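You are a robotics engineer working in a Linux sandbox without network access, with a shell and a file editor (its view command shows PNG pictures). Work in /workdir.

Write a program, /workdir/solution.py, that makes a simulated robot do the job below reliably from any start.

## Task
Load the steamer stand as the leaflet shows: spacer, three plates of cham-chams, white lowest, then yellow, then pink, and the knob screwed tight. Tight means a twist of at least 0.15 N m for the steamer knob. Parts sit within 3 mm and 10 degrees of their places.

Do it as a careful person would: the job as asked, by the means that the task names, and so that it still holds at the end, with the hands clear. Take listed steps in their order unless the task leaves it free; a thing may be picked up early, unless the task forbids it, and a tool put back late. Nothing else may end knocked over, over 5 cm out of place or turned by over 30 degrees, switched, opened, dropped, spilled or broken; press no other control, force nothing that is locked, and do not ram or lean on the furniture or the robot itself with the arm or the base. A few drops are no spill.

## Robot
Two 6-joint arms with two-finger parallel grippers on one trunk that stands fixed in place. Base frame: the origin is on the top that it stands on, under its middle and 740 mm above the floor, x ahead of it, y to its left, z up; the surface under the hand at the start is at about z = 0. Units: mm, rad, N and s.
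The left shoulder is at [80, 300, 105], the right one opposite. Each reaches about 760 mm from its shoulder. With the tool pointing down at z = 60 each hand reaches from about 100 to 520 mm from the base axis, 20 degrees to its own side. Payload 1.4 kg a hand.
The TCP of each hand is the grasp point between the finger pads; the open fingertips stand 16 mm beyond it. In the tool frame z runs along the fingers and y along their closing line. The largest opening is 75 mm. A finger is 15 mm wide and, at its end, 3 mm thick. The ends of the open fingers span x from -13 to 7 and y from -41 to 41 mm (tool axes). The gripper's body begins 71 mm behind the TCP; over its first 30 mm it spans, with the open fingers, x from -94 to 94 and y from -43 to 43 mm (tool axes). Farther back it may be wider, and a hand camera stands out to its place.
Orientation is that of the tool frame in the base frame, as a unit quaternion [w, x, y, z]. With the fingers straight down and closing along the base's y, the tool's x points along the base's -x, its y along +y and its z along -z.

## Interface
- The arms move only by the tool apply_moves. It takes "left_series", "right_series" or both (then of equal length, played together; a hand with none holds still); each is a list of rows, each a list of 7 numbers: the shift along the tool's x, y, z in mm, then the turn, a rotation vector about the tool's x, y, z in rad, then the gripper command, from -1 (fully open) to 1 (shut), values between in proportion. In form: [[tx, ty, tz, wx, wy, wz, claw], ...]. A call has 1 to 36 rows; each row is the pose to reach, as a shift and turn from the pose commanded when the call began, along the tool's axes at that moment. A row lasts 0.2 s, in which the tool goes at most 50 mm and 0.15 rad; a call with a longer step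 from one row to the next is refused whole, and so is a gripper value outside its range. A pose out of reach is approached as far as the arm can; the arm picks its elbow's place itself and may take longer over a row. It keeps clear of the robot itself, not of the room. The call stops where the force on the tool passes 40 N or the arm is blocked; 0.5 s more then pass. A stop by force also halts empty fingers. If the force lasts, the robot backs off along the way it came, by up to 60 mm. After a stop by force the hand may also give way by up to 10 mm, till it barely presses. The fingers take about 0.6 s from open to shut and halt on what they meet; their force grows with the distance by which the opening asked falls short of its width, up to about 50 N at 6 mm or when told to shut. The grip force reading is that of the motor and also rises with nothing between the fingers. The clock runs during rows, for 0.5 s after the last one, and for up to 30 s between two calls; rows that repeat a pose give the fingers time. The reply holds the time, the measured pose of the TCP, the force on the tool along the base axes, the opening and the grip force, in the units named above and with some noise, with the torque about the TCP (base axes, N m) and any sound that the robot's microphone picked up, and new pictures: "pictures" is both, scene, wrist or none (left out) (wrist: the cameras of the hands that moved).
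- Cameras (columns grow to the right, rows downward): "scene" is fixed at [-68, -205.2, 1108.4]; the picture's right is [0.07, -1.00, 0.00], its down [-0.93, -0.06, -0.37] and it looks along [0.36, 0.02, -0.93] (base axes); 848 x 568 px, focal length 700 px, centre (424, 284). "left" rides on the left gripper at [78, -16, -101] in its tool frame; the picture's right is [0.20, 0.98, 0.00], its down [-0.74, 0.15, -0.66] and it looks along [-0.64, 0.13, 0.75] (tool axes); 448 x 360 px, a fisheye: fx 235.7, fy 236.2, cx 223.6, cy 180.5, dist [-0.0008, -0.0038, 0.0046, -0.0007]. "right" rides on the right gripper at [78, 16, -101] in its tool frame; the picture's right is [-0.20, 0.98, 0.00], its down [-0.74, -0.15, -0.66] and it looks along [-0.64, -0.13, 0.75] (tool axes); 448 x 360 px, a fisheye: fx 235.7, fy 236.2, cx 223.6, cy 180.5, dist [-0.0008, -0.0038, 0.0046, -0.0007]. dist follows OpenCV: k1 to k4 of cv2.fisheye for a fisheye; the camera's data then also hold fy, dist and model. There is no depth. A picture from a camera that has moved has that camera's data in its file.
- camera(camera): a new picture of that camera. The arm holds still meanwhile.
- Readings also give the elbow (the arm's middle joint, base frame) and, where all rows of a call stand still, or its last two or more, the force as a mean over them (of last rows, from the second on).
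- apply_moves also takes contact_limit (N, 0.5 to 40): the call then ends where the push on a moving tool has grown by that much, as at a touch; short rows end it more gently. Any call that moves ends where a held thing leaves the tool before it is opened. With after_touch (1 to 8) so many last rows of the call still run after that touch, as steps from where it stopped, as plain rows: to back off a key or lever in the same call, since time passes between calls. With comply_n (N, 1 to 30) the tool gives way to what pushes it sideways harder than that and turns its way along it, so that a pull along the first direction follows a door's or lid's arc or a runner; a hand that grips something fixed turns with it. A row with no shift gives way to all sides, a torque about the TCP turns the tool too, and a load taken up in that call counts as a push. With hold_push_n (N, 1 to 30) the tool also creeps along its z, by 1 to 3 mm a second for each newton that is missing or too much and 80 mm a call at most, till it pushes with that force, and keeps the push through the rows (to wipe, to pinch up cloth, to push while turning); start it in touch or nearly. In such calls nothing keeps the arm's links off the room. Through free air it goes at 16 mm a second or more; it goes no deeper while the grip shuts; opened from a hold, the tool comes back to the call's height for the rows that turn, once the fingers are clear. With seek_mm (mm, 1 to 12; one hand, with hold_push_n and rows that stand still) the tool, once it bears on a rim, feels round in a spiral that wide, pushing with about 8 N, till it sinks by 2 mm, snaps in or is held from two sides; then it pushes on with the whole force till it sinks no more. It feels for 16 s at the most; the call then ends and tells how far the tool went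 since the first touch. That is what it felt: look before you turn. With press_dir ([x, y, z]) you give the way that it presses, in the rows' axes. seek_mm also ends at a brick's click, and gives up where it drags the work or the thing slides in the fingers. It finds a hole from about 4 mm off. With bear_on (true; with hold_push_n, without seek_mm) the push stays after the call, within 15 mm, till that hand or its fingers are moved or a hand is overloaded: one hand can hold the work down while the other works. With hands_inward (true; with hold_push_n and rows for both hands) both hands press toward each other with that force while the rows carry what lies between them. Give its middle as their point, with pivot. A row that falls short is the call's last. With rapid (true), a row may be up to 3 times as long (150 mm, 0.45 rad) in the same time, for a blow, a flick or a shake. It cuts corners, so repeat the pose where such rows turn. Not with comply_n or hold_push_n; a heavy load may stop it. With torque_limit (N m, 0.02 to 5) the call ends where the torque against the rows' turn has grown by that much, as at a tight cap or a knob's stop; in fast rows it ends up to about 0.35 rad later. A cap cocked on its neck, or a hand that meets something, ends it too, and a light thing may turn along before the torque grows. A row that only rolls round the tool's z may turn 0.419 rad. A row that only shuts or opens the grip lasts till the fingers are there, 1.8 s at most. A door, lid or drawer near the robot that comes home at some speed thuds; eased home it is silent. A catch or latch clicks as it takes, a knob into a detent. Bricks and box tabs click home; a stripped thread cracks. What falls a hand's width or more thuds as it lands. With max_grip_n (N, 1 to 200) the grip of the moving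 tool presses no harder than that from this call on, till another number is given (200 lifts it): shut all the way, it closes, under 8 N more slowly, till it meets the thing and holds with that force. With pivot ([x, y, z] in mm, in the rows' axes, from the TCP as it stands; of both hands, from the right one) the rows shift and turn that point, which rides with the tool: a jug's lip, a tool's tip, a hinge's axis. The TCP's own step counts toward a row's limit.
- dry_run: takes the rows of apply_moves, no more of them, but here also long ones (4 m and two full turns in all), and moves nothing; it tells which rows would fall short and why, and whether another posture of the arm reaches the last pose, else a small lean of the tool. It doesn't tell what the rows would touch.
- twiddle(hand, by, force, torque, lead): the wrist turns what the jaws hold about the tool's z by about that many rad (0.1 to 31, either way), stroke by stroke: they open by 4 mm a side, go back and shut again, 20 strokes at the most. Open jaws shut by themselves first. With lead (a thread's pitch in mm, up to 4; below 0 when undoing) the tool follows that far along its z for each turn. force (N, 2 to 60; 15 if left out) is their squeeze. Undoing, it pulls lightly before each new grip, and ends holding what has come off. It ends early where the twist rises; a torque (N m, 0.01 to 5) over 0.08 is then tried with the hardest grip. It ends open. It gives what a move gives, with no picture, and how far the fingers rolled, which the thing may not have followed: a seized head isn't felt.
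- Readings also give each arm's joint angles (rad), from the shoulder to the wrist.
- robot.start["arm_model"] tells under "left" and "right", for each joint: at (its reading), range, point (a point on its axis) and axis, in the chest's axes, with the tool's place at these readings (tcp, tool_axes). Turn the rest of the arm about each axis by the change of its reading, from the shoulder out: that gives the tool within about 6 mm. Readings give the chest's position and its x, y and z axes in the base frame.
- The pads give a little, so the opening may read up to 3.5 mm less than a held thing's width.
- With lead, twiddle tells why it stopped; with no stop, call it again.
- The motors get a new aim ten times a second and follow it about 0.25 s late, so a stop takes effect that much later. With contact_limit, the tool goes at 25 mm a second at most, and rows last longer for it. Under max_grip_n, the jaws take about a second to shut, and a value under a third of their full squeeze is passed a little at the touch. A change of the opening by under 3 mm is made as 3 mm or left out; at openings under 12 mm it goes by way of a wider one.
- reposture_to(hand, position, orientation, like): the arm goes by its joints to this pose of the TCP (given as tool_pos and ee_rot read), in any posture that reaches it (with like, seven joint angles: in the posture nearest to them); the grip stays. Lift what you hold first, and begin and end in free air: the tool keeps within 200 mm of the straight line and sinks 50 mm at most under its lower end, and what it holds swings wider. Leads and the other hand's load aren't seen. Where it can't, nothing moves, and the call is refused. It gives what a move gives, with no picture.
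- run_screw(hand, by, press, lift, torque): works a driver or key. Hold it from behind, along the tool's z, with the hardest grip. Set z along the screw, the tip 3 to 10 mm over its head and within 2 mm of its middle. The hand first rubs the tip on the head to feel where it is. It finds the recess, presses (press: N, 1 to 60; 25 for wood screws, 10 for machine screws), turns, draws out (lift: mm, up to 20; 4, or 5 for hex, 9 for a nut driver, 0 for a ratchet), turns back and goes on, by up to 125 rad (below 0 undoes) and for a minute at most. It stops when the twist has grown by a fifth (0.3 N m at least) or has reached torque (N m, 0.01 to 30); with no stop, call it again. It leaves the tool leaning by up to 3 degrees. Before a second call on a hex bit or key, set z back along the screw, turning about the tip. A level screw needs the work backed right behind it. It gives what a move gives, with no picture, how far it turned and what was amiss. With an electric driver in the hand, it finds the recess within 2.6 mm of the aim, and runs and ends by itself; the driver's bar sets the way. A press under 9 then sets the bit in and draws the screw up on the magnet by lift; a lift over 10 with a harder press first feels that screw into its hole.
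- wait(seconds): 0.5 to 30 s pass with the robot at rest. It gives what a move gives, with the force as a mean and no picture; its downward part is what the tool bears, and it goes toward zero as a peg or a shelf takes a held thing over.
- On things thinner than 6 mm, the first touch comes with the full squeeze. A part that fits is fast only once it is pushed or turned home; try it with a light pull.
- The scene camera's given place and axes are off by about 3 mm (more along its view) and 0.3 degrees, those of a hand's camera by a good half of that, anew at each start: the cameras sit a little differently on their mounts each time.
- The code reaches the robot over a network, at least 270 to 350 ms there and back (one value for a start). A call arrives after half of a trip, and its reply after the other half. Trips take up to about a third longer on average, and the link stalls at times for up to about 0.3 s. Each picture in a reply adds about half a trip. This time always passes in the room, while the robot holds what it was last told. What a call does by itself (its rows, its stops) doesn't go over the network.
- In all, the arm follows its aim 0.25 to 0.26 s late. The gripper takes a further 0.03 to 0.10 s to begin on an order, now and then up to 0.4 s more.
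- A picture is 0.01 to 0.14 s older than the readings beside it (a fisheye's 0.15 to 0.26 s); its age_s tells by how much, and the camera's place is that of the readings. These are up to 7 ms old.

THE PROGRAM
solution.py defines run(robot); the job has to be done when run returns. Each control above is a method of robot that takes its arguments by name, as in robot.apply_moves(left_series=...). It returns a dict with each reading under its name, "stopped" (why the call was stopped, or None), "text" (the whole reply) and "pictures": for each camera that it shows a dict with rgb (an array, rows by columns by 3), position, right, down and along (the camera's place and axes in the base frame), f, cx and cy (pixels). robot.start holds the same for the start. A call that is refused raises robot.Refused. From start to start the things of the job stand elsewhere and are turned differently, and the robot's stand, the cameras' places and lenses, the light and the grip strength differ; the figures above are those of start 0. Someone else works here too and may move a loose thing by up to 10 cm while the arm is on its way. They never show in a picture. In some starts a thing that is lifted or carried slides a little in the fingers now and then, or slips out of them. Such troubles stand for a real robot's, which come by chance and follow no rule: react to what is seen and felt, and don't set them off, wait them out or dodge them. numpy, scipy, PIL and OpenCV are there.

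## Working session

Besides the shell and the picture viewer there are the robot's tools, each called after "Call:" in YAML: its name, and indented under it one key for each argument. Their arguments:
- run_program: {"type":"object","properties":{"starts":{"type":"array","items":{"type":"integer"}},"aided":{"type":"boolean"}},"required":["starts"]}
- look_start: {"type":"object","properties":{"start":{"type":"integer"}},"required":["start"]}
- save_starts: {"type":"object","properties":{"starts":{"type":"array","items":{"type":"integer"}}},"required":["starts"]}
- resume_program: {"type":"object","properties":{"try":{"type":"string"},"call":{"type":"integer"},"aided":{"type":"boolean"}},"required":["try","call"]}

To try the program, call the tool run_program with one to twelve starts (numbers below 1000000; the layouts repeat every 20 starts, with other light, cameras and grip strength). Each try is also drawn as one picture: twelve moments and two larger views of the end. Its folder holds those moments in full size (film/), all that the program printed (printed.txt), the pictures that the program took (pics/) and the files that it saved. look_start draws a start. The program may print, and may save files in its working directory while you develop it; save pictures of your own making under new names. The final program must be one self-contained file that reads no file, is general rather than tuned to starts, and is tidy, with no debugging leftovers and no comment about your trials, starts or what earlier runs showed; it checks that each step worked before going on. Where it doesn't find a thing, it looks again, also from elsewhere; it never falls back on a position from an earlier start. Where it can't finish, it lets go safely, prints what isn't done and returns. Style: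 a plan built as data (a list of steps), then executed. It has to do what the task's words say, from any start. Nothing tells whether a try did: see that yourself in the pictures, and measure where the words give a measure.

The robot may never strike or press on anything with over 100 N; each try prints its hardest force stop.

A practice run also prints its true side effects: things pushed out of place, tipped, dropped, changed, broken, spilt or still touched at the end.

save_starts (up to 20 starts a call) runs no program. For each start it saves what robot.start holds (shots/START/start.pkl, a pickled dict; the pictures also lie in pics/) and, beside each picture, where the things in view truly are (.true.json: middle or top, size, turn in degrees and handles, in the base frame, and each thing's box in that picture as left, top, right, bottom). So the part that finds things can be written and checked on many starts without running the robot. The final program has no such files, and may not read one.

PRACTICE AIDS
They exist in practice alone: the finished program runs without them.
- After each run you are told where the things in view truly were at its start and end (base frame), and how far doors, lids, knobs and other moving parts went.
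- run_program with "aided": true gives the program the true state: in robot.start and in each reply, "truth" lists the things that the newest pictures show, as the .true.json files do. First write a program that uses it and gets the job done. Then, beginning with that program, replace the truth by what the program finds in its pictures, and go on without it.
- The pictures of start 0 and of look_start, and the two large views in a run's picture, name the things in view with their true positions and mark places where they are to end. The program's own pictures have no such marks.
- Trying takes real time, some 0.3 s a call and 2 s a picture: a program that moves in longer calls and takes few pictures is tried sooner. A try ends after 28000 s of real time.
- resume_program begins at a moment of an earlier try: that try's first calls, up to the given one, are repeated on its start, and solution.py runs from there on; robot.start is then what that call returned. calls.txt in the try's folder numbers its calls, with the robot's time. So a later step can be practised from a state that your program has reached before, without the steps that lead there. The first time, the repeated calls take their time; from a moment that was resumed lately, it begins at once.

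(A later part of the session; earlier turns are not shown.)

```bash
cd /workdir/dev; cat src/i_job.py
```

```text
# ---------------------------------------------------------------- handling things

SQUEEZE = {"sweet": 4.4, "spacer": 30, "plate": 200, "knob": 30}
PECKS = np.vstack([np.zeros(3), circle(1.8, 0, 6)[0], circle(3.6, 0, 10)[0]])
FLAT_WIDTH = 23.35
THREAD_START, PITCH = 161.0, 1.0 / (2 * math.pi)
TIGHTENING_TURN, OVERRUN = rad(47), rad(25)
TOWING_PUSH, RUNNING_PUSH, TIGHTENING_PUSH = 2.0, 3.0, 14.0


class Hands(Scout):
    """Picks things up and sets them down."""

    def __init__(self, room, eyes):
        super().__init__(room, eyes)
        self.planner = Planner(room, self)

    @property
    def stand(self):
        return self.room.one("stand")

    def sight_stack(self, arm):
        """Measure the stand, or the plate on top of it, with this arm's camera."""
        target = self.room.top or self.stand
        stack = [thing for thing in self.room.things if thing.stacked] + [self.stand]
        for count in (2, 3):
            views = self.tour(arm, target.at + 20 * UP, count, stack, (190, 230, 280))
            if sum(target in view.seen for view in views) >= count - 1:
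                return
        self.eyes.find_stack(views + self.tour(arm, target.at, 3, stack, (300, 350, 400)))
        raise Setback(f"the {target} is not where it was")

    def glide(self, arm, T, step=8.0):
        if not arm.slide(T, step):
            raise arm.held_up()

    def come_down(self, arm, T):
        self.glide(arm, backed_off(T, 8))
        arm.slide(T, 3, backed_off(T, 8))
        return arm.settle(T, 0.5, 6)

    def take(self, move):
        """Look at the thing once more from just above, grip it and lift it."""
        arm, thing = move.arm, move.thing
        planned, roll, colour = thing.T, thing.roll, thing.colour
        self.use(arm)
        above = backed_off(planned @ move.grasp, RISE)
        arm.width = max(looking_width(arm, above), move.opening)
        if thing not in self.look_from(arm, above).seen:
            self.find_again(arm, thing)
            arm.travel(above)
        turn = wrap(yaw_of(thing.T) - yaw_of(planned), math.pi if thing.kind == "sweet" else QUARTER)
        turn *= thing.kind in ("sweet", "plate")
        if (gap(thing.at, planned[:3, 3]) > 6 or abs(turn) > rad(15) or thing.colour != colour
                or (thing.roll != roll and thing.roll_is_sure)):
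            raise Setback(f"the {thing} lies otherwise than thought")
        T = upright(thing.at, yaw_of(planned) + turn) @ move.grasp
        if arm.clearance(arm.reach(T), move.opening, [thing])[0] < -3:
            raise Setback(f"something is in the way of the {thing}")
        arm.grip(move.opening)
        if norm(self.come_down(arm, T)) > 4:
            raise Setback(f"the hand cannot get down to the {thing}")
        opening = arm.grip(0, SQUEEZE[thing.part], 8)
        if not GRASPS[thing.kind].width - 7 < opening < move.width + 4:
            self.let_go(arm, move.opening)
            raise Setback(f"the grip on the {thing} failed")
        if thing.kind == "sweet" and move.width == 2 * SWEET_HALVES[1] and not move.relay and opening < FLAT_WIDTH:
            thing.votes[0] = thing.votes.max() - 50
            self.let_go(arm, move.opening)
            raise Setback(f"the {thing} lies on its side")
        arm.held, arm.hold = thing, inverse(arm.T) @ thing.T
        arm.hold[1, 3] = 0.0
        thing.mark, thing.seats = None, []
        self.glide(arm, backed_off(T, RISE))

    def find_again(self, arm, thing):
        """Make sure of a thing that the last picture should have shown."""
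        for view in self.tour(arm, thing.at, 3, [thing], until=lambda view: thing in view.seen or thing not in self.room.things):
            if thing in view.seen:
                return
        self.eyes.forget(thing)
        raise Setback(f"the {thing} is not where it was")

    @staticmethod
    def check_grip(arm):
        if arm.opening < GRASPS[arm.held.kind].width - 8:
            raise Setback(f"the {arm.held} is no longer in the hand")

    def inspect(self, arm):
        """Measure how the held thing sits in the fingers."""
        view, thing = self.eyes.look(arm), arm.held
        self.check_grip(arm)
        clear = view if thing.kind == "plate" else view.unmasked().without([self.stand], thing.at)
        if fit := fit_held(clear, thing.kind, view.tool @ arm.hold):
            change = difference(inverse(view.tool) @ fit.T, arm.hold)
            trust = np.interp(norm(change[:3]), (3, 5.5), (0.35, 1)) if thing.kind == "sweet" else 1
            arm.hold = nudged(arm.hold, trust * change)
        return view

    def let_go(self, arm, opening):
        arm.grip(opening, 200, 3)
        arm.held = None
        arm.slide(backed_off(arm.T, 20), 6)

    def bring(self, move, goal):
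        """Carry the held thing to just above its goal, and look at both."""
        move.arm.travel(backed_off(goal @ move.grasp, RISE + 2))
        return self.inspect(move.arm)

    def set_down(self, move, goal, level):
        """Lower the held thing to its goal with the fingertips above the level, and let go of it."""
        arm, thing = move.arm, move.thing
        T = goal @ inverse(arm.hold)
        if thing.kind == "sweet":
            got = goal @ move.grasp @ arm.hold
            T = upright(goal[:3, 3], wrap(yaw_of(goal) - yaw_of(got), math.pi)) @ shifted(goal @ move.grasp, -got[:3, 3])
            T = shifted(T, max(15 * abs(got[2, 0]), 6 * thing.askew) * UP)
        T = landing(T, move.width, level)
        self.come_down(arm, T)
        self.check_grip(arm)
        self.let_go(arm, move.width + LETTING_GO)
        return T

    def put_aside(self, move):
        arm, thing, spot = move.arm, move.thing, move.goal[:3, 3]
        lies_flat = FLAT_WIDTH < arm.opening < 30
        self.bring(move, move.goal)
        if self.planner.elbow_room(thing, spot) < 14 and not thing.fallen:
            raise Setback(f"the spot for the {thing} has been taken")
        T = self.set_down(move, move.goal, BOARD_TOP * (self.room.off_board(spot) < 0))
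        thing.votes = 25.0 * (ROLLS == 0) * lies_flat
        self.room.put(thing, upright(spot, yaw_of(move.goal)))
        thing.stops.append(thing.T)
        if thing.fallen:
            self.eyes.forget(thing)
        self.look_back(arm, T)

    def look_back(self, arm, T):
        """Rise from where a thing was set down, and look at it."""
        arm.width = looking_width(arm, backed_off(T, RISE))
        self.glide(arm, backed_off(T, RISE))
        return self.eyes.look(arm)

    def tow(self, thing, arm, T, shift):
        """Draw a thing over the table with the shut fingers: a plate by one of its pockets, a low thing from behind."""
        planned, is_plate = thing.T, thing.kind == "plate"
        self.use(arm)
        arm.grip(LOOKING * is_plate, SQUEEZE["sweet"], 5)
        if thing not in self.look_from(arm, backed_off(T, RISE)).seen and is_plate:
            self.find_again(arm, thing)
            arm.travel(backed_off(T, RISE))
        if (thing not in self.room.things or gap(thing.at, planned[:3, 3]) > 6
                or abs(wrap(yaw_of(thing.T) - yaw_of(planned), QUARTER)) > rad(8)):
            raise Setback(f"the {thing} lies otherwise than thought")
        arm.grip(0, rows=5)
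        self.come_down(arm, T)
        arm.slide(shifted(T, shift), 5, T, push=TOWING_PUSH * is_plate)
        thing.T = shifted(planned, shift)
        self.eyes.forget(thing)
        self.glide(arm, backed_off(shifted(T, shift), RISE))
        arm.grip(looking_width(arm, arm.T), 200)
        self.eyes.look(arm)

    def rake(self, thing):
        """Sweep a low thing into the open, if there is a way."""
        if raking := (thing.kind == "sweet" or thing.fallen) and not thing.plate and self.planner.rake(thing):
            self.tow(thing, *raking)
        return bool(raking)

    def carry_stand(self, arm, T, shift):
        """Take the stand by its stud, bear its weight and set it down a little way off."""
        stand, before = self.stand, self.stand.T
        weight = 9.81 * sum(MASS.get(thing.kind, SMALL_MASS) for thing in self.room.things if thing.stacked or thing is stand)
        self.sight_stack(arm)
        if gap(stand.at, before[:3, 3]) > 6:
            raise Setback("the stand is not where it was")
        T, arm.width = shifted(T, stand.at - before[:3, 3]), PEEPING
        arm.travel(backed_off(T, RISE))
        self.come_down(arm, T)
        if arm.grip(0, 200, 6) > 3:
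            raised, along = np.r_[eased(10), np.ones(20), 1 - eased(10)], np.r_[np.zeros(12), eased(16), np.ones(12)]
            arm.send(arm.reach(shifted(T, np.outer(along, shift) + np.outer(raised, 8 * UP))), -weight * raised)
            self.room.move_stand(shifted(stand.T, (arm.T - T)[:3, 3] * (1, 1, 0)))
        self.let_go(arm, PEEPING)
        self.sight_stack(arm)

    def bring_stand_into_reach(self):
        for way in sorted((FOOT[arm.side] - self.stand.at for arm in self.arms), key=lambda way: abs(norm(way) - 380)):
            if moving := self.planner.stand_aside(way * np.sign(norm(way) - 330)):
                return self.carry_stand(*moving)
        raise Setback("neither hand can reach the place on the stand")

    def shift(self, thing):
        """Move a thing to an open spot."""
        if not (move := self.planner.relay(thing)):
            raise Setback(f"no way to take hold of the {thing}")
        self.take(move)
        self.put_aside(move)

    def free_up(self, things):
        """Help things that cannot be taken: tow or rake them, or move the stand or a neighbour away. Else doubt them."""
        for thing in things:
            if self.room.top and gap(thing.parts()[0], self.stand.at).min() < PLATE_RIM + 35 and not thing.plate:
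                if moving := self.planner.stand_aside(self.stand.at - thing.at, thing):
                    return self.carry_stand(*moving)
            if thing.kind == "plate" and min(gap(thing.at, foot) for foot in FOOT.values()) > 550:
                if towing := self.planner.tow(thing):
                    return self.tow(thing, *towing)
            for other in sorted(self.room.loose(), key=lambda other: other.distance(thing.at[None])[0]):
                if other is not thing and other.distance(thing.at[None])[0] < 60 and (move := self.planner.relay(other)):
                    self.take(move)
                    return self.put_aside(move)
        if not any(self.rake(thing) for thing in things):
            self.eyes.forget(things[0])
            raise Setback(f"no way to take hold of the {things[0]}")

    def stand_up(self, thing):
        if move := self.planner.relay(thing):
            self.take(move)
            self.put_aside(move)
        else:
            self.free_up([thing])

    def choose(self, candidates, base, places, onward):
        """A move that takes one of candidates() straight to one of the places on the base, and that place.
        Stops on the way are made first."""
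        for _ in range(8):
            self.search()
            if fallen := [thing for thing in self.room.loose() if thing.fallen]:
                self.stand_up(fallen[0])
                continue
            things, goals = candidates(), base.T @ places
            costs = {arm: onward(arm, goals) for arm in self.arms}
            if not any(np.isfinite(cost).any() for cost in costs.values()):
                self.bring_stand_into_reach()
            elif not (move := self.planner.best(things, goals, costs)):
                self.free_up(things)
            elif move.relay and min(gap(move.thing.at, foot) for foot in FOOT.values()) < 105 and self.rake(move.thing):
                continue
            elif move.thing.kind == "sweet" and not move.thing.askew and self.make_sure_of_roll(move.thing):
                continue
            elif move.relay:
                self.take(move)
                self.put_aside(move)
            else:
                return move, places[norm(goals - move.goal, axis=(1, 2)).argmin()]
        raise Setback("no move was found")

    def get_clear(self):
        """Bring the hands into the clear and put down what they hold."""
        for arm in self.room.arms:
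            thing = arm.held
            if thing and arm.grip(0, rows=3) < GRASPS[thing.kind].width - 8:
                thing.T, arm.held = arm.T, None
                self.eyes.forget(thing)
            if not arm.held:
                arm.grip(max(arm.opening, 34), 200)
            for _ in range(12):
                above = backed_off(arm.T, 15)
                if arm.travel_clearance(arm.q)[0] > 2 or arm.leeway(arm.reach(above)) < 0 or not arm.slide(above):
                    break
            if arm.held:
                self.put_aside(self.planner.rid(arm))

    def recover(self):
        """After a setback: empty the hands, find what is lost and take stray cham-chams off the plates."""
        self.get_clear()
        for thing in self.room.loose():
            if thing.fallen:
                self.eyes.forget(thing)
        self.search()
        for thing in self.room.loose("sweet"):
            if thing.plate:
                self.shift(thing)


class Job(Hands):
    """The steps of the leaflet. Each goes on from where an earlier attempt left off."""

    def survey(self):
        for arm in self.room.arms:
            if arm.T[2, 3] < 200:
                arm.slide(pose([*arm.T[:2, 3], 215], hand_axes(0, rad(30))), 15)
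            arm.take_stock()
        self.calibrate()
        self.find_small_things()
        self.eyes.anywhere = True

    def make_room(self):
        """Move away what the plates on the stand would cover or cut off."""
        for thing in self.room.loose():
            if thing.kind != "plate" and thing in self.room.things and self.planner.cut_off(thing):
                self.shift(thing)

    def bring_to_rod(self, kind):
        """Take a part and enter the stud in its bore. Returns the arm, and the tool's pose for a height and turn."""
        planner = self.planner

        def candidates():
            return [thing for thing in self.room.loose(kind) if planner.shaded(thing)] or self.room.loose(kind)

        move, _ = self.choose(candidates, self.stand, upright(ON_THE_ROD * UP, QUARTER * np.arange(4)),
                              lambda arm, goals: planner.onto_rod(arm, goals, kind))
        arm = move.arm
        if kind == "plate":
            self.sight_stack(arm)
        self.take(move)
        self.inspect(arm)
        if norm((move.grasp @ arm.hold)[:3, 3]) > 8:
            raise Setback(f"the {kind} has slid in the fingers")
        if kind != "plate":
            self.sight_stack(arm)
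        yaw = yaw_of(move.goal) + wrap(yaw_of(self.stand.T) - yaw_of(move.goal), QUARTER)
        arm.travel(upright([*self.stand.at[:2], OVER_THE_ROD], yaw) @ move.grasp)
        self.inspect(arm)
        if kind != "plate":
            yaw = yaw_of(arm.T @ arm.hold)
        for peck in PECKS:
            def at(height, turn=0.0, axis=self.stand.at + peck):
                return upright([*axis[:2], height], yaw + turn) @ inverse(arm.hold)

            self.glide(arm, at(STUD_TOP + 3), 4)
            arm.settle(at(STUD_TOP + 3), 0.5, 6)
            arm.slide(at(STUD_TOP - 11), 2, at(STUD_TOP + 3))
            if self.height(arm) < STUD_TOP - 3:
                return arm, at
        raise Setback(f"the {kind} does not go on the rod")

    @staticmethod
    def height(arm):
        return (arm.T @ arm.hold)[2, 3]

    def thread(self, kind, count):
        """Slide a spacer or plate down the square rod, turning it until its bore fits."""
        room = self.room
        while len(room.stacked(kind)) < count:
            arm, at = self.bring_to_rod(kind)
            thing, last = arm.held, at(STUD_TOP - 11)
            low, high = swing(arm, at(ROD_TOP), rad(52), arm.opening, [thing])
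            sweep = [np.arange(0, end, np.copysign(0.14, end))[1:] for end in sorted((low, high), key=abs) if end]
            for turn in [0, *(rad([6, -6, 12, -12]) if kind == "plate" else []), *np.concatenate([[], *sweep])]:
                arm.slide(at(ROD_TOP - 12, turn), 3, last)
                last = at(ROD_TOP - 12, turn)
                if self.height(arm) < ROD_TOP - 4:
                    break
            else:
                raise Setback(f"the {kind} does not slide down the rod")
            heights = np.arange(ROD_TOP - 12, room.next_seat, -2.0)
            free = arm.clearance(arm.reach(np.array([at(z, turn) for z in heights])), arm.opening + LETTING_GO,
                                 room.stacked("plate"))
            lowest = heights[max(np.argmax(np.r_[free < 1, True]) - 1, 0)]
            arm.slide(at(lowest, turn), 6, last)
            if self.height(arm) > lowest + 6:
                raise Setback(f"the {kind} sticks on the rod")
            self.room.move_stand(upright(self.stand.at, yaw_of(arm.T @ arm.hold)))
            room.stack(thing, pose(room.next_seat * UP))
            self.let_go(arm, arm.opening + LETTING_GO + 4)
            self.glide(arm, at(OVER_THE_ROD - 20, turn))
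            arm.width = LOOKING
            self.sight_stack(arm)

    def sits_well(self, thing):
        """Whether a cham-cham has been seen to lie true in a pocket of the top plate."""
        off = inverse(self.room.top.seat @ POCKETS) @ thing.seat
        return thing.seats and ((norm(off[:, :2, 3], axis=1) < 2.15) & (np.abs(wrap(yaw_of(off), math.pi)) < rad(7))).any()

    def check_seat(self, thing):
        """Look at a laid cham-cham from several sides if need be, and take it out again if it lies amiss."""
        enough, seat = len(thing.seats) + 3, thing.seat

        def decided(view=None):
            return self.sits_well(thing) or len(thing.seats) >= enough

        for arm in sorted(self.arms, key=lambda arm: arm.parked):
            if not decided():
                self.tour(arm, thing.at, 3, [thing], (190, 230), until=decided)
        if len(thing.seats) >= 3 and not self.sits_well(thing):
            self.room.put(thing, thing.T, self.room.top)
            if self.planner.relay(thing):
                raise Setback(f"a {thing} does not sit in its pocket")
            print(f"A {thing} seems to lie a little off its place and cannot be taken out again.")
            self.room.stack(thing, seat)

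    def fill(self, colour):
        """Lay the four cham-chams of a colour in the top plate's pockets."""
        room, top = self.room, self.room.top
        while len(laid := room.stacked("sweet", colour)) < len(POCKETS):
            empty = np.array([P for P in POCKETS if all(gap((top.T @ P)[:3, 3], other.at) > 20 for other in laid)])
            pockets = np.concatenate([empty, empty @ upright((0, 0, 0), math.pi)])
            move, pocket = self.choose(lambda: room.loose("sweet", colour), top, pockets, self.planner.into_pockets)
            self.take(move)
            if top not in (view := self.bring(move, top.T @ pocket)).seen:
                self.sight_stack(move.arm)
                view = self.bring(move, top.T @ pocket)
            goal = (view.place(top) if top in view.seen else top.T) @ pocket
            T = self.set_down(move, goal, goal[2, 3] - pocket[2, 3] + PLATE_TOP)
            room.stack(move.thing, top.seat @ pocket)
            self.look_back(move.arm, T)
        for thing in laid:
            self.check_seat(thing)

    def start_knob(self):
        """Set the knob on the stud."""
        if not self.room.stacked("knob"):
            arm, at = self.bring_to_rod("knob")
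            self.room.stack(arm.held, pose(THREAD_START * UP))
            self.let_go(arm, KNOB_OPENING)
            self.glide(arm, at(OVER_THE_ROD + 10))

    def watch_knob(self, arm):
        """Look at the knob and the top plate. Returns that plate's turn, and whether the knob still stands high."""
        view, knob = self.eyes.look(arm), self.room.one("knob")
        fit = fit_knob(view.unmasked(), upright([*knob.at[:2], THREAD_START - 3]), loose(0.7, 3, 0.01))
        if fit and fit.at[2] > knob.seat[2, 3] + 2:
            self.room.stack(knob, pose(fit.at[2] * UP))
        return pink_yaw(view, self.room.top.at), bool(fit) and fit.at[2] > self.room.next_seat + 2.5

    def screw(self):
        """Turn the knob down stroke by stroke. It is tight once the stand, pressed to the table, turns along.
        The strokes are measured out so that a single one clamps the plates, which rattle when half clamped."""
        room, knob = self.room, self.room.one("knob")
        arm, grasp, low, high = self.planner.strokes(knob)
        self.sight_stack(arm)

        def at(turn):
            return upright(knob.at, turn) @ grasp

        def twist(end, push=0.0):
            start = wrap(yaw_of(arm.T) - yaw_of(grasp))
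            turns = np.r_[[start] * 3, start + (end - start) * eased(2 + int(abs(end - start) / 0.09)), [end] * 3]
            ramp = np.minimum(np.arange(1, len(turns) + 1), np.arange(len(turns))[::-1]) / 3
            arm.send(arm.reach(at(turns)), push * np.minimum(ramp, 1))
            return start - wrap(yaw_of(arm.T) - yaw_of(grasp))

        arm.width = KNOB_OPENING
        arm.travel(backed_off(at(high), RISE))
        self.come_down(arm, at(high))
        yaw, full = self.watch_knob(arm)[0], high - low
        for _ in range(60):
            left = max((knob.seat[2, 3] - room.next_seat) / PITCH + TIGHTENING_TURN, 0) + OVERRUN
            stroke = min(left, full) if left < full + rad(8) else np.clip(left - full, rad(15), full)
            pressed = left - stroke < rad(75)
            if arm.grip(0, 50, 4) < 26:
                raise Setback("the knob is not on the stud")
            turned_by = twist(high - stroke, TIGHTENING_PUSH if pressed else RUNNING_PUSH)
            room.stack(knob, shifted(knob.seat, -PITCH * turned_by * UP))
            arm.grip(KNOB_OPENING, 200, 3)
            twist(high)
            before, (yaw, stands_high) = yaw, self.watch_knob(arm)
            if abs(wrap(yaw - before, QUARTER)) > rad(8):
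                if stands_high:
                    raise Stuck("the knob jams on the stud")
                if pressed:
                    room.move_stand(self.stand.T @ upright((0, 0, 0), wrap(yaw - yaw_of(room.top.T), QUARTER)))
                    return self.glide(arm, backed_off(arm.T, RISE))
                room.stack(knob, pose((room.next_seat - PITCH * rad(25)) * UP))
            arm.settle(at(high), 0.8, 2)
        raise Stuck("the knob does not get tight")

    def clear_hands(self):
        for arm in self.room.arms:
            arm.width = 0 if arm.held else WIDEST
            arm.park()
```

```bash
cd /workdir/dev; cat src/h_choose.py src/z_run.py
```

```text
# ---------------------------------------------------------------- choosing what to move, and how

Grasps = namedtuple("Grasps", "poses costs width opening")
Move = namedtuple("Move", "cost arm thing grasp width opening goal relay")

RISE, LOOKING, PEEPING, LETTING_GO = 45.0, 60.0, 44.0, 8.0
ON_THE_ROD, OVER_THE_ROD = 150.0, 188.0
KNOB_GRIP, KNOB_OPENING = 27.0, 46.0
FINGERTIPS = grid((-7.5, 7.5), (-1, 1), [16])


def round_grasps(height, width):
    """Tool poses in the frame of an upright round part."""
    heading, tilt = grid(rad(np.arange(0, 360, 7.5)), rad([-45, -35, -30, -25, -18, -12, 0, 12, 22, 30, 35, 40, 45, 50])).T
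    return Grasps(pose(height * UP, hand_axes(heading, tilt)), 3 * np.abs(tilt - rad(33)), width, width + 16)


def tip_grasps(skews, width, opening, depth, cost, height=0.0):
    """Tool poses in the frame of a low thing, with the closing line `skews` degrees off square to its length.
    The fingertips reach `depth` past its middle, which is at `height`."""
    tilts = np.arange(-32, 49 if height else 41, 8)
    half, skew, tilt, bank = rad(grid((0, 180), skews, tilts, [0] if any(skews) or height else [-16, -8, 0, 8, 16])).T
    on_pad = np.c_[np.clip(2 * tilt, -1, 1) * (7 - depth), 0 * tilt, 16 - depth * (1 - np.abs(bank))]
    axes = hand_axes(half + skew, tilt, bank)
    return Grasps(pose(height * UP - (axes @ on_pad[..., None])[..., 0], axes), cost + 2.5 * tilt**2 + 20 * bank**2, width, opening)


GRASPS = {"spacer": round_grasps(21, 18), "plate": round_grasps(33, 18), "knob": round_grasps(29, 32),
          "sweet": tip_grasps([0], 24, 34, 4.5, 0), "toppled spacer": tip_grasps([0], 18, 30, 4.5, 0, 9.5),
          "toppled knob": tip_grasps([0], 32, 46, 7, 0, 15.5), "upturned knob": tip_grasps([0], 32, 46, 4, 0, 8)}
SPACER_BY_THE_ENDS = tip_grasps([90], 24, 38, 4.5, 0, 9.5)
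BY_THE_ENDS = tip_grasps([90], 46, 56, 4.5, 2)
MAKESHIFTS = [tip_grasps([0], 24, 34, 1.5, 12), tip_grasps([90], 46, 56, 1.5, 14),
              tip_grasps([-20, 20], 28, 40, 4.5, 15), tip_grasps([-35, 35], 33, 44, 4.5, 20),
              tip_grasps([-55, -45, 45, 55], 39, 48, 4.5, 24)]
UNROLLING = [(0.85, 0), (0.66, 2), (0.4, 6)]  # the share of a roll that is undone (the rest goes by itself), and its cost
RIGHTING = {"toppled spacer": (85, 76, 68), "toppled knob": (70, 65, 60), "upturned knob": (92, 84, 76)}  # degrees, best first


def ways_to_move(thing):
    """Sets of grasps, each with the turn that the thing is given on its way, and a cost. What lies wrong is righted."""
    usual, level = GRASPS[thing.kind], np.eye(4)
    if thing.kind == "sweet":
        rolls = (QUARTER, -QUARTER) if thing.roll == QUARTER else (thing.roll,) * bool(thing.roll)
        return ([(BY_THE_ENDS, pose((0, 0, 0), spin(0, -share * roll)), cost) for share, cost in UNROLLING for roll in rolls]
                + [(grasps, level, 12 * bool(rolls)) for grasps in (usual, BY_THE_ENDS, *MAKESHIFTS)])
    if not thing.fallen:
        return [(usual, level, 0)]
    (part, lean), signs = LIES[thing.kind], [-1] if thing.kind == "toppled knob" else [-1, 1]
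    return ([(usual, leaning(part, lean + sign * rad(angle)) @ inverse(leaning(part, lean)), cost)
             for angle, cost in zip(RIGHTING[thing.kind], (0, 1, 3)) for sign in signs]
            + [(usual, level, 20)] + [(SPACER_BY_THE_ENDS, level, 20)] * (part == "spacer"))


def backed_off(T, by):
    """T lifted by so much, along the flats of the fingers."""
    closing = T[..., :3, 1]
    return shifted(T, by * unit(UP - closing * closing[..., 2:]))


def landing(T, width, level):
    """T lifted a little, and so far that the fingertips stay above the level as they let go."""
    lowest = carry(T, FINGERTIPS * (1, (width + LETTING_GO) / 2 + 3, 1))[..., 2].min(-1)
    return shifted(T, np.multiply.outer(np.maximum(level + 0.8 - lowest, 1.0), UP))


def strain(arm, T):
    """What it costs that the joints come near their limits, at each pose and above it."""
    leeway = np.minimum(arm.leeway(arm.reach(T)), arm.leeway(arm.reach(shifted(T, RISE * UP))))
    return np.where(leeway > 0.015, 8 * np.maximum(0.2 - leeway, 0), np.inf)


def looking_width(arm, T):
    """How far the fingers open so that the camera sees between them."""
    return LOOKING if arm.clearance(arm.reach(T), LOOKING)[0] > 3 else PEEPING


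def effort(arm, T, opening, skip=(), rise=RISE, opening_above=PEEPING):
    """What it costs to come down to each pose; infinite where that can't be done."""
    cost = strain(arm, T)
    for lift, width in ((0, opening), (6, opening), (rise / 2, opening), (rise, max(opening, opening_above))):
        alive = np.flatnonzero(np.isfinite(cost))
        free = arm.clearance(arm.reach(backed_off(T[alive], lift)), width, skip)
        cost[alive] += np.where(free > (2 if lift else 0.2), (lift > 0) * np.maximum(7 - free, 0)**2 / 14, np.inf)
    return cost


def swing(arm, T, most, opening, skip):
    """How far the hand can turn either way from T, about the upright through its middle."""
    turns = np.linspace(-most, most, 41)
    q = arm.reach(pose(T[:3, 3], spin(2, turns) @ T[:3, :3]))
    free = (arm.leeway(q) > 0.03) & (arm.clearance(q, opening, skip) > 1)
    runs = ndimage.label(free)[0]
    return turns[runs == runs[20]][[0, -1]] if free[20] else np.zeros(2)


class Planner:
    """Weighs the ways to get one of some things to one of some goals, directly or by a stop on the table."""

    SPOTS = grid(np.arange(130, 521, 26), np.arange(-520, 700, 26), [0])
    SAMPLE = np.unique(np.geomspace(1, 600, 48).astype(int)) - 1

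    def __init__(self, room, scout):
        self.room, self.scout = room, scout

    def into_pockets(self, arm, goals):
        """For each goal and grasp of a cham-cham, the cost of setting it down there."""
        grasps, level = GRASPS["sweet"], self.room.top.at[2] + PLATE_TOP
        T = landing(goals[:, None] @ grasps.poses, grasps.width, level).reshape(-1, 4, 4)
        return effort(arm, T, grasps.width + LETTING_GO).reshape(len(goals), -1)

    def onto_rod(self, arm, goals, kind):
        """The same for a part that goes on the rod. It should go far down, and be free to turn."""
        grasps = GRASPS[kind]
        T = (goals[:, None] @ grasps.poses).reshape(-1, 4, 4)
        cost = effort(arm, T, grasps.width + LETTING_GO, (), OVER_THE_ROD - ON_THE_ROD, grasps.width + LETTING_GO)
        for turn in rad([-45, -30, 30, 45]) * (0.3 if kind == "plate" else 1):
            cost += np.minimum(strain(arm, pose(T[:, :3, 3], spin(2, turn) @ T[:, :3, :3]) - pose(20 * UP) + pose()), 4) / 2
        for depth in np.arange(20, ON_THE_ROD - self.room.next_seat, 20):
            alive = np.flatnonzero(np.isfinite(cost))
            q = arm.reach(shifted(T[alive], -depth * UP))
            cost[alive] += 0.8 * (arm.clearance(q, grasps.width + LETTING_GO, self.room.stacked("plate")) < 2)
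        return cost.reshape(len(goals), -1)

    def strokes(self, knob):
        """The arm and grasp that turn the knob best, and how far they can turn either way."""
        offers = []
        for arm in self.scout.arms:
            for heading, tilt in grid(rad(np.arange(-60, 61, 30)), rad([22, 30, 38, 46])):
                grasp = pose(KNOB_GRIP * UP, hand_axes(bearing(arm, knob.at) + heading, tilt))
                low, high = swing(arm, shifted(grasp, knob.at), rad(55), KNOB_OPENING, [knob])
                ends = upright(knob.at, np.array([low, 0, high])) @ grasp
                cost = np.minimum(strain(arm, ends), (9, 9, np.inf)).sum() + 2 * (tilt + low - high) + abs(heading) + 0.3 * arm.parked
                offers += [(cost, arm, grasp, low, high)] * bool(high - low > 0.7)
        if not (best := cheapest(offers)):
            raise Stuck("neither hand can turn the knob")
        return best

    def picks(self, arm, thing, grasps):
        if thing.mark and self.room.top and self.shaded(thing):
            return np.full(len(grasps.poses), np.inf)
        return grasps.costs + effort(arm, thing.T @ grasps.poses, grasps.opening, [thing]) + 0.5 * arm.parked

    def shaded(self, thing):
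        """Whether the thing lies where a plate on the stand overhangs it."""
        return not thing.plate and gap(thing.parts()[0], self.room.one("stand").at).min() < PLATE_RIM + 3

    def cut_off(self, thing):
        """Whether the thing would be hard to take once the plates are on the stand."""
        self.room.things.append(Thing("stack", self.room.one("stand").T))
        least = min(self.picks(arm, thing, GRASPS[thing.kind]).min() for arm in self.scout.arms)
        self.room.things.pop()
        return self.shaded(thing) or least > 3 + min(self.picks(arm, thing, GRASPS[thing.kind]).min() for arm in self.scout.arms)

    def best(self, things, goals, onward):
        """The next move. `onward` gives, for each arm, the cost of each goal and grasp."""
        grasps, moves = GRASPS[things[0].kind], []
        for thing in things:
            for arm, costs in onward.items():
                if not (thing.askew or thing.roll) and np.isfinite(costs).any():
                    total = costs + self.picks(arm, thing, grasps)
                    goal, k = np.unravel_index(total.argmin(), total.shape)
                    moves.append(Move(total.min(), arm, thing, grasps.poses[k], *grasps[2:], goals[goal], False))
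        least = min(costs.min() for costs in onward.values())
        if min((move.cost for move in moves), default=np.inf) > least + 5:
            later = [(costs.min(0)[k] + grasps.costs[k], arm, k) for arm, costs in onward.items()
                     for k in np.argsort(costs.min(0) + grasps.costs)[:5]]
            moves += [move._replace(cost=move.cost + 3) for thing in things if (move := self.relay(thing, later))]
        return min((move for move in moves if np.isfinite(move.cost)), key=lambda move: move.cost, default=None)

    def elbow_room(self, thing, spots):
        """How far the thing would lie from its nearest neighbour on each spot."""
        return np.min([other.distance(spots * (1, 1, 0) + (other.at[2] + 4) * UP) for other in self.room.things
                       if other is not thing and other.kind != "board"], 0) - thing.size

    def free_spots(self, thing):
        """Poses in which the thing could lie in the open, on the board or among the parts. None is used twice."""
        room, size = self.room, thing.size
        spots, off = self.SPOTS.copy(), room.off_board(self.SPOTS)
        free = (np.abs(off) > size + 12) & (gap(spots, room.one("stand").at) > size + 125)
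        free &= np.min([gap(spots, foot) for foot in FOOT.values()], 0) > size + 120
        free &= ((off < 0) | (gap(spots[:, None], room.found_at).min(1) < 110)) & (self.elbow_room(thing, spots) > 22)
        ring = spots[:, None] + np.vstack([np.zeros(3), circle(size + 25, 0, 12)[0]])
        free &= ((room.heights[room.cells(ring)] == 0) & (room.to_cards[room.cells(ring)] > 30)
                 & (ring[..., 1] < room.left_wall - 30)).all(1)
        spots[:, 2] = BOARD_TOP * (off < 0) + SWEET_HALVES[2] * (thing.kind == "sweet")
        poses = upright(spots[free, None], rad(np.arange(0, 360, 15))).reshape(-1, 4, 4)
        for stop in thing.stops[-4:]:
            poses = poses[(gap(poses[:, :3, 3], stop[:3, 3]) > 40) | (np.abs(wrap(yaw_of(poses) - yaw_of(stop), math.pi)) > rad(35))]
        return poses

    def relay(self, thing, later=None):
        """A move to a free spot, where one of the `later` grasps (cost, arm, index) is easy.
        For a fallen part that is its last and most slanted one, from which it can be righted."""
        spots, usual = self.free_spots(thing), GRASPS[thing.kind]
        if later is None:
            later = [(0, arm, k) for arm in self.scout.arms for k in ([-1] if thing.fallen else np.argsort(usual.costs)[:2])]
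        later = [entry for entry in later if np.isfinite(entry[0])]
        if not later or not len(spots):
            return None
        second, moves = np.array([cost + strain(arm, spots @ usual.poses[k]) for cost, arm, k in later]), []
        for grasps, turn, penalty in ways_to_move(thing):
            for arm in self.scout.arms:
                if any(move.cost < grasps.costs.min() + penalty for move in moves):
                    continue
                after = turn @ grasps.poses
                lean = np.arccos(-after[:, 2, 2])
                picks = self.picks(arm, thing, grasps) + penalty + np.where(lean < rad(52), 2.5 * lean**2 * (turn[2, 2] < 1), np.inf)
                for k in [k for k in np.argsort(picks)[:5] if np.isfinite(picks[k])]:
                    order = np.argsort(second.min(0) + strain(arm, spots @ after[k]) + gap(spots[:, :3, 3], thing.at) / 300)
                    near = order[self.SAMPLE[self.SAMPLE < len(order)]]
                    T = landing(spots[near] @ after[k], grasps.width, spots[near, 2, 3] // BOARD_TOP * BOARD_TOP)
                    cost = picks[k] + effort(arm, T, grasps.width + LETTING_GO, [thing]) + gap(T[:, :3, 3], thing.at) / 300
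                    for way, (onward, taker, g) in enumerate(later):
                        if (served := (second[:, near].argmin(0) == way) & np.isfinite(cost)).any():
                            cost[served] += onward + effort(taker, spots[near[served]] @ usual.poses[g], usual.opening, [thing])
                    moves.append(Move(cost.min(), arm, thing, grasps.poses[k], *grasps[2:], spots[near[cost.argmin()]] @ turn, True))
        return min((move for move in moves if np.isfinite(move.cost)), key=lambda move: move.cost, default=None)

    def rake(self, thing):
        """An arm, a pose with its shut fingers behind a low thing, and a shift that sweeps it toward a free spot."""
        room, ways, offers = self.room, [], []
        axes = hand_axes(*rad(grid(np.arange(0, 360, 15), (-30, -15, 0, 15, 30, 45), np.arange(-36, 37, 12))).T)
        for to_spot in sorted((np.unique(self.free_spots(thing)[:, :3, 3], axis=0) - thing.at) * (1, 1, 0), key=norm):
            way, length = unit(to_spot), min(norm(to_spot), 60)
            path = thing.at + np.linspace(0.3, 1, 6)[:, None] * length * way
            if (norm(to_spot) > 220 or any(way @ other > 0.985 for other in ways) or self.elbow_room(thing, path).min() < 12 - thing.size
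                    or (room.off_board(path).min() < 14 and not thing.bed)):
                continue
            ways.append(way)
            reach, shift = 13 - ((thing.parts()[0] - thing.at) @ way).min(), (length + 10) * way
            T = pose((thing.at - reach * way) * (1, 1, 0) + (thing.bed + 5) * UP - 16 * axes[:, :, 2], axes)
            for arm in self.scout.arms:
                cost = 4 * (1 - np.abs(unit(axes[:, :, 1] * (1, 1, 0)) @ way)) + 3 * abs(thing.T[:3, 0] @ way) + norm(to_spot) / 40
                cost += effort(arm, T, 1, opening_above=1) + 0.5 * arm.parked
                for share in (0.5, 1):
                    alive = np.isfinite(cost)
                    cost[alive] += effort(arm, shifted(T[alive], share * shift), 1, [thing], opening_above=1) / 2
                offers.append((cost.min(), arm, T[cost.argmin()], shift))
        return cheapest(offers)

    def tow(self, plate):
        """An arm, a pose with its shut fingers in a pocket, and a shift that brings the plate nearer to it."""
        offers, others = [], [thing for thing in self.room.things if thing is not plate]
        for arm in self.scout.arms:
            toward = bearing(arm, plate.at)
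            pocket, heading, tilt = grid(yaw_of(plate.T) + QUARTER * np.arange(4), rad([-15, 0, 15]), rad([30, 36, 42, 48])).T
            axes = hand_axes(toward + heading, tilt)
            T = pose(plate.at + 56 * flat(pocket) + POCKET_FLOOR * UP - axes @ (FINGERTIPS[-1] * (1, 0, 1)), axes)
            cost = effort(arm, T, 1, [plate]) + 9 * np.abs(wrap(pocket - toward + math.pi))
            for turn, length in grid(rad(np.arange(-45, 46, 15)), (70, 100, 130)):
                shift = -length * flat(toward + turn)
                way = plate.at + np.linspace(0.2, 1, 5)[:, None] * shift + 5 * UP
                if min(thing.distance(way).min() for thing in others) > PLATE_RIM + 3:
                    total = cost + effort(arm, shifted(T, shift), 1, [plate]) + gap(way[-1], FOOT[arm.side]) / 20
                    offers.append((total.min(), arm, T[total.argmin()], shift))
        return cheapest(offers)

    def stand_aside(self, way, thing=None):
        """An arm, a pose with its fingertips at the stud, and a shift of the stand about that way, away from the thing."""
        room, stand, offers = self.room, self.room.one("stand"), []
        for turn, length in grid(rad(np.arange(-75, 76, 15)), (25, 45)):
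            shift = length * flat(math.atan2(way[1], way[0]) + turn)
            rim = stand.at + shift + circle(BASE_RIM + 4, 0, 24)[0]
            near = [other.distance(stand.at + shift + 8 * UP) for other in room.loose() if other is not thing]
            if min(near + [room.off_board(rim).min() + BASE_RIM]) < BASE_RIM + 4 or room.heights[room.cells(rim)].any():
                continue
            crowding = sum(np.maximum(PLATE_RIM + 35 - np.array(near), 0)) / 8 - length * math.cos(turn) / 4
            for arm in self.scout.arms:
                heading, tilt = grid(rad(np.arange(-60, 61, 30)), rad([15, 25, 35])).T
                axes = hand_axes(bearing(arm, stand.at) + heading, tilt)
                T = pose(stand.at + (STUD_TOP - 2) * UP - 11 * axes[:, :, 2], axes)
                cost = crowding + effort(arm, T, PEEPING, [stand]) + strain(arm, shifted(T, shift)) + np.abs(heading)
                offers.append((cost.min(), arm, T[cost.argmin()], shift))
        return cheapest(offers)

    def rid(self, arm):
        """A move that puts down what the arm holds."""
        thing, grasp, spots = arm.held, inverse(arm.hold), self.free_spots(arm.held)
        spots = spots[np.argsort(strain(arm, spots @ grasp) + gap(spots[:, :3, 3], arm.T[:3, 3]) / 300)[:200]]
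        T = landing(spots @ grasp, arm.opening, spots[:, 2, 3] // BOARD_TOP * BOARD_TOP)
        cost = effort(arm, T, arm.opening + LETTING_GO) + np.arange(len(T)) / 200
        if not np.isfinite(cost).any():
            raise Stuck(f"there is nowhere to put the {thing} down")
        return Move(cost.min(), arm, thing, grasp, arm.opening, None, spots[cost.argmin()], True)


# ---------------------------------------------------------------- the plan

Step = namedtuple("Step", "what action arguments")
ATTEMPTS = 25

PLAN = [Step("find the parts", Job.survey, ()),
        Step("put the spacer on the stand", Job.thread, ("spacer", 1)),
        Step("clear the space round the stand", Job.make_room, ())]
for level, colour in enumerate(COLOURS, 1):
    PLAN += [Step(f"put plate {level} on the stand", Job.thread, ("plate", level)),
             Step(f"lay the {colour} cham-chams in it", Job.fill, (colour,))]
PLAN += [Step("set the knob on the stud", Job.start_knob, ()),
         Step("screw the knob tight", Job.screw, ()),
         Step("take the hands away", Job.clear_hands, ())]


def perform(job, step, setbacks):
    for attempt in range(ATTEMPTS):
        try:
            if attempt:
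                job.recover()
            return step.action(job, *step.arguments)
        except setbacks as setback:
            print(f"{step.what}: {setback}")
    raise Stuck("too many setbacks")


def run(robot):
    room = Room()
    room.arms = [Arm(robot, side, room) for side in FOOT]
    job, setbacks = Job(room, Eyes(room)), (Setback, robot.Refused, np.linalg.LinAlgError)
    for done, step in enumerate(PLAN):
        try:
            perform(job, step, setbacks)
        except Stuck as stuck:
            for action in (job.get_clear, job.clear_hands):
                with contextlib.suppress(Stuck, *setbacks):
                    action()
            print(f"Giving up ({stuck}). Not done:", "; ".join(step.what for step in PLAN[done:]))
            return
    print("Done.")
```

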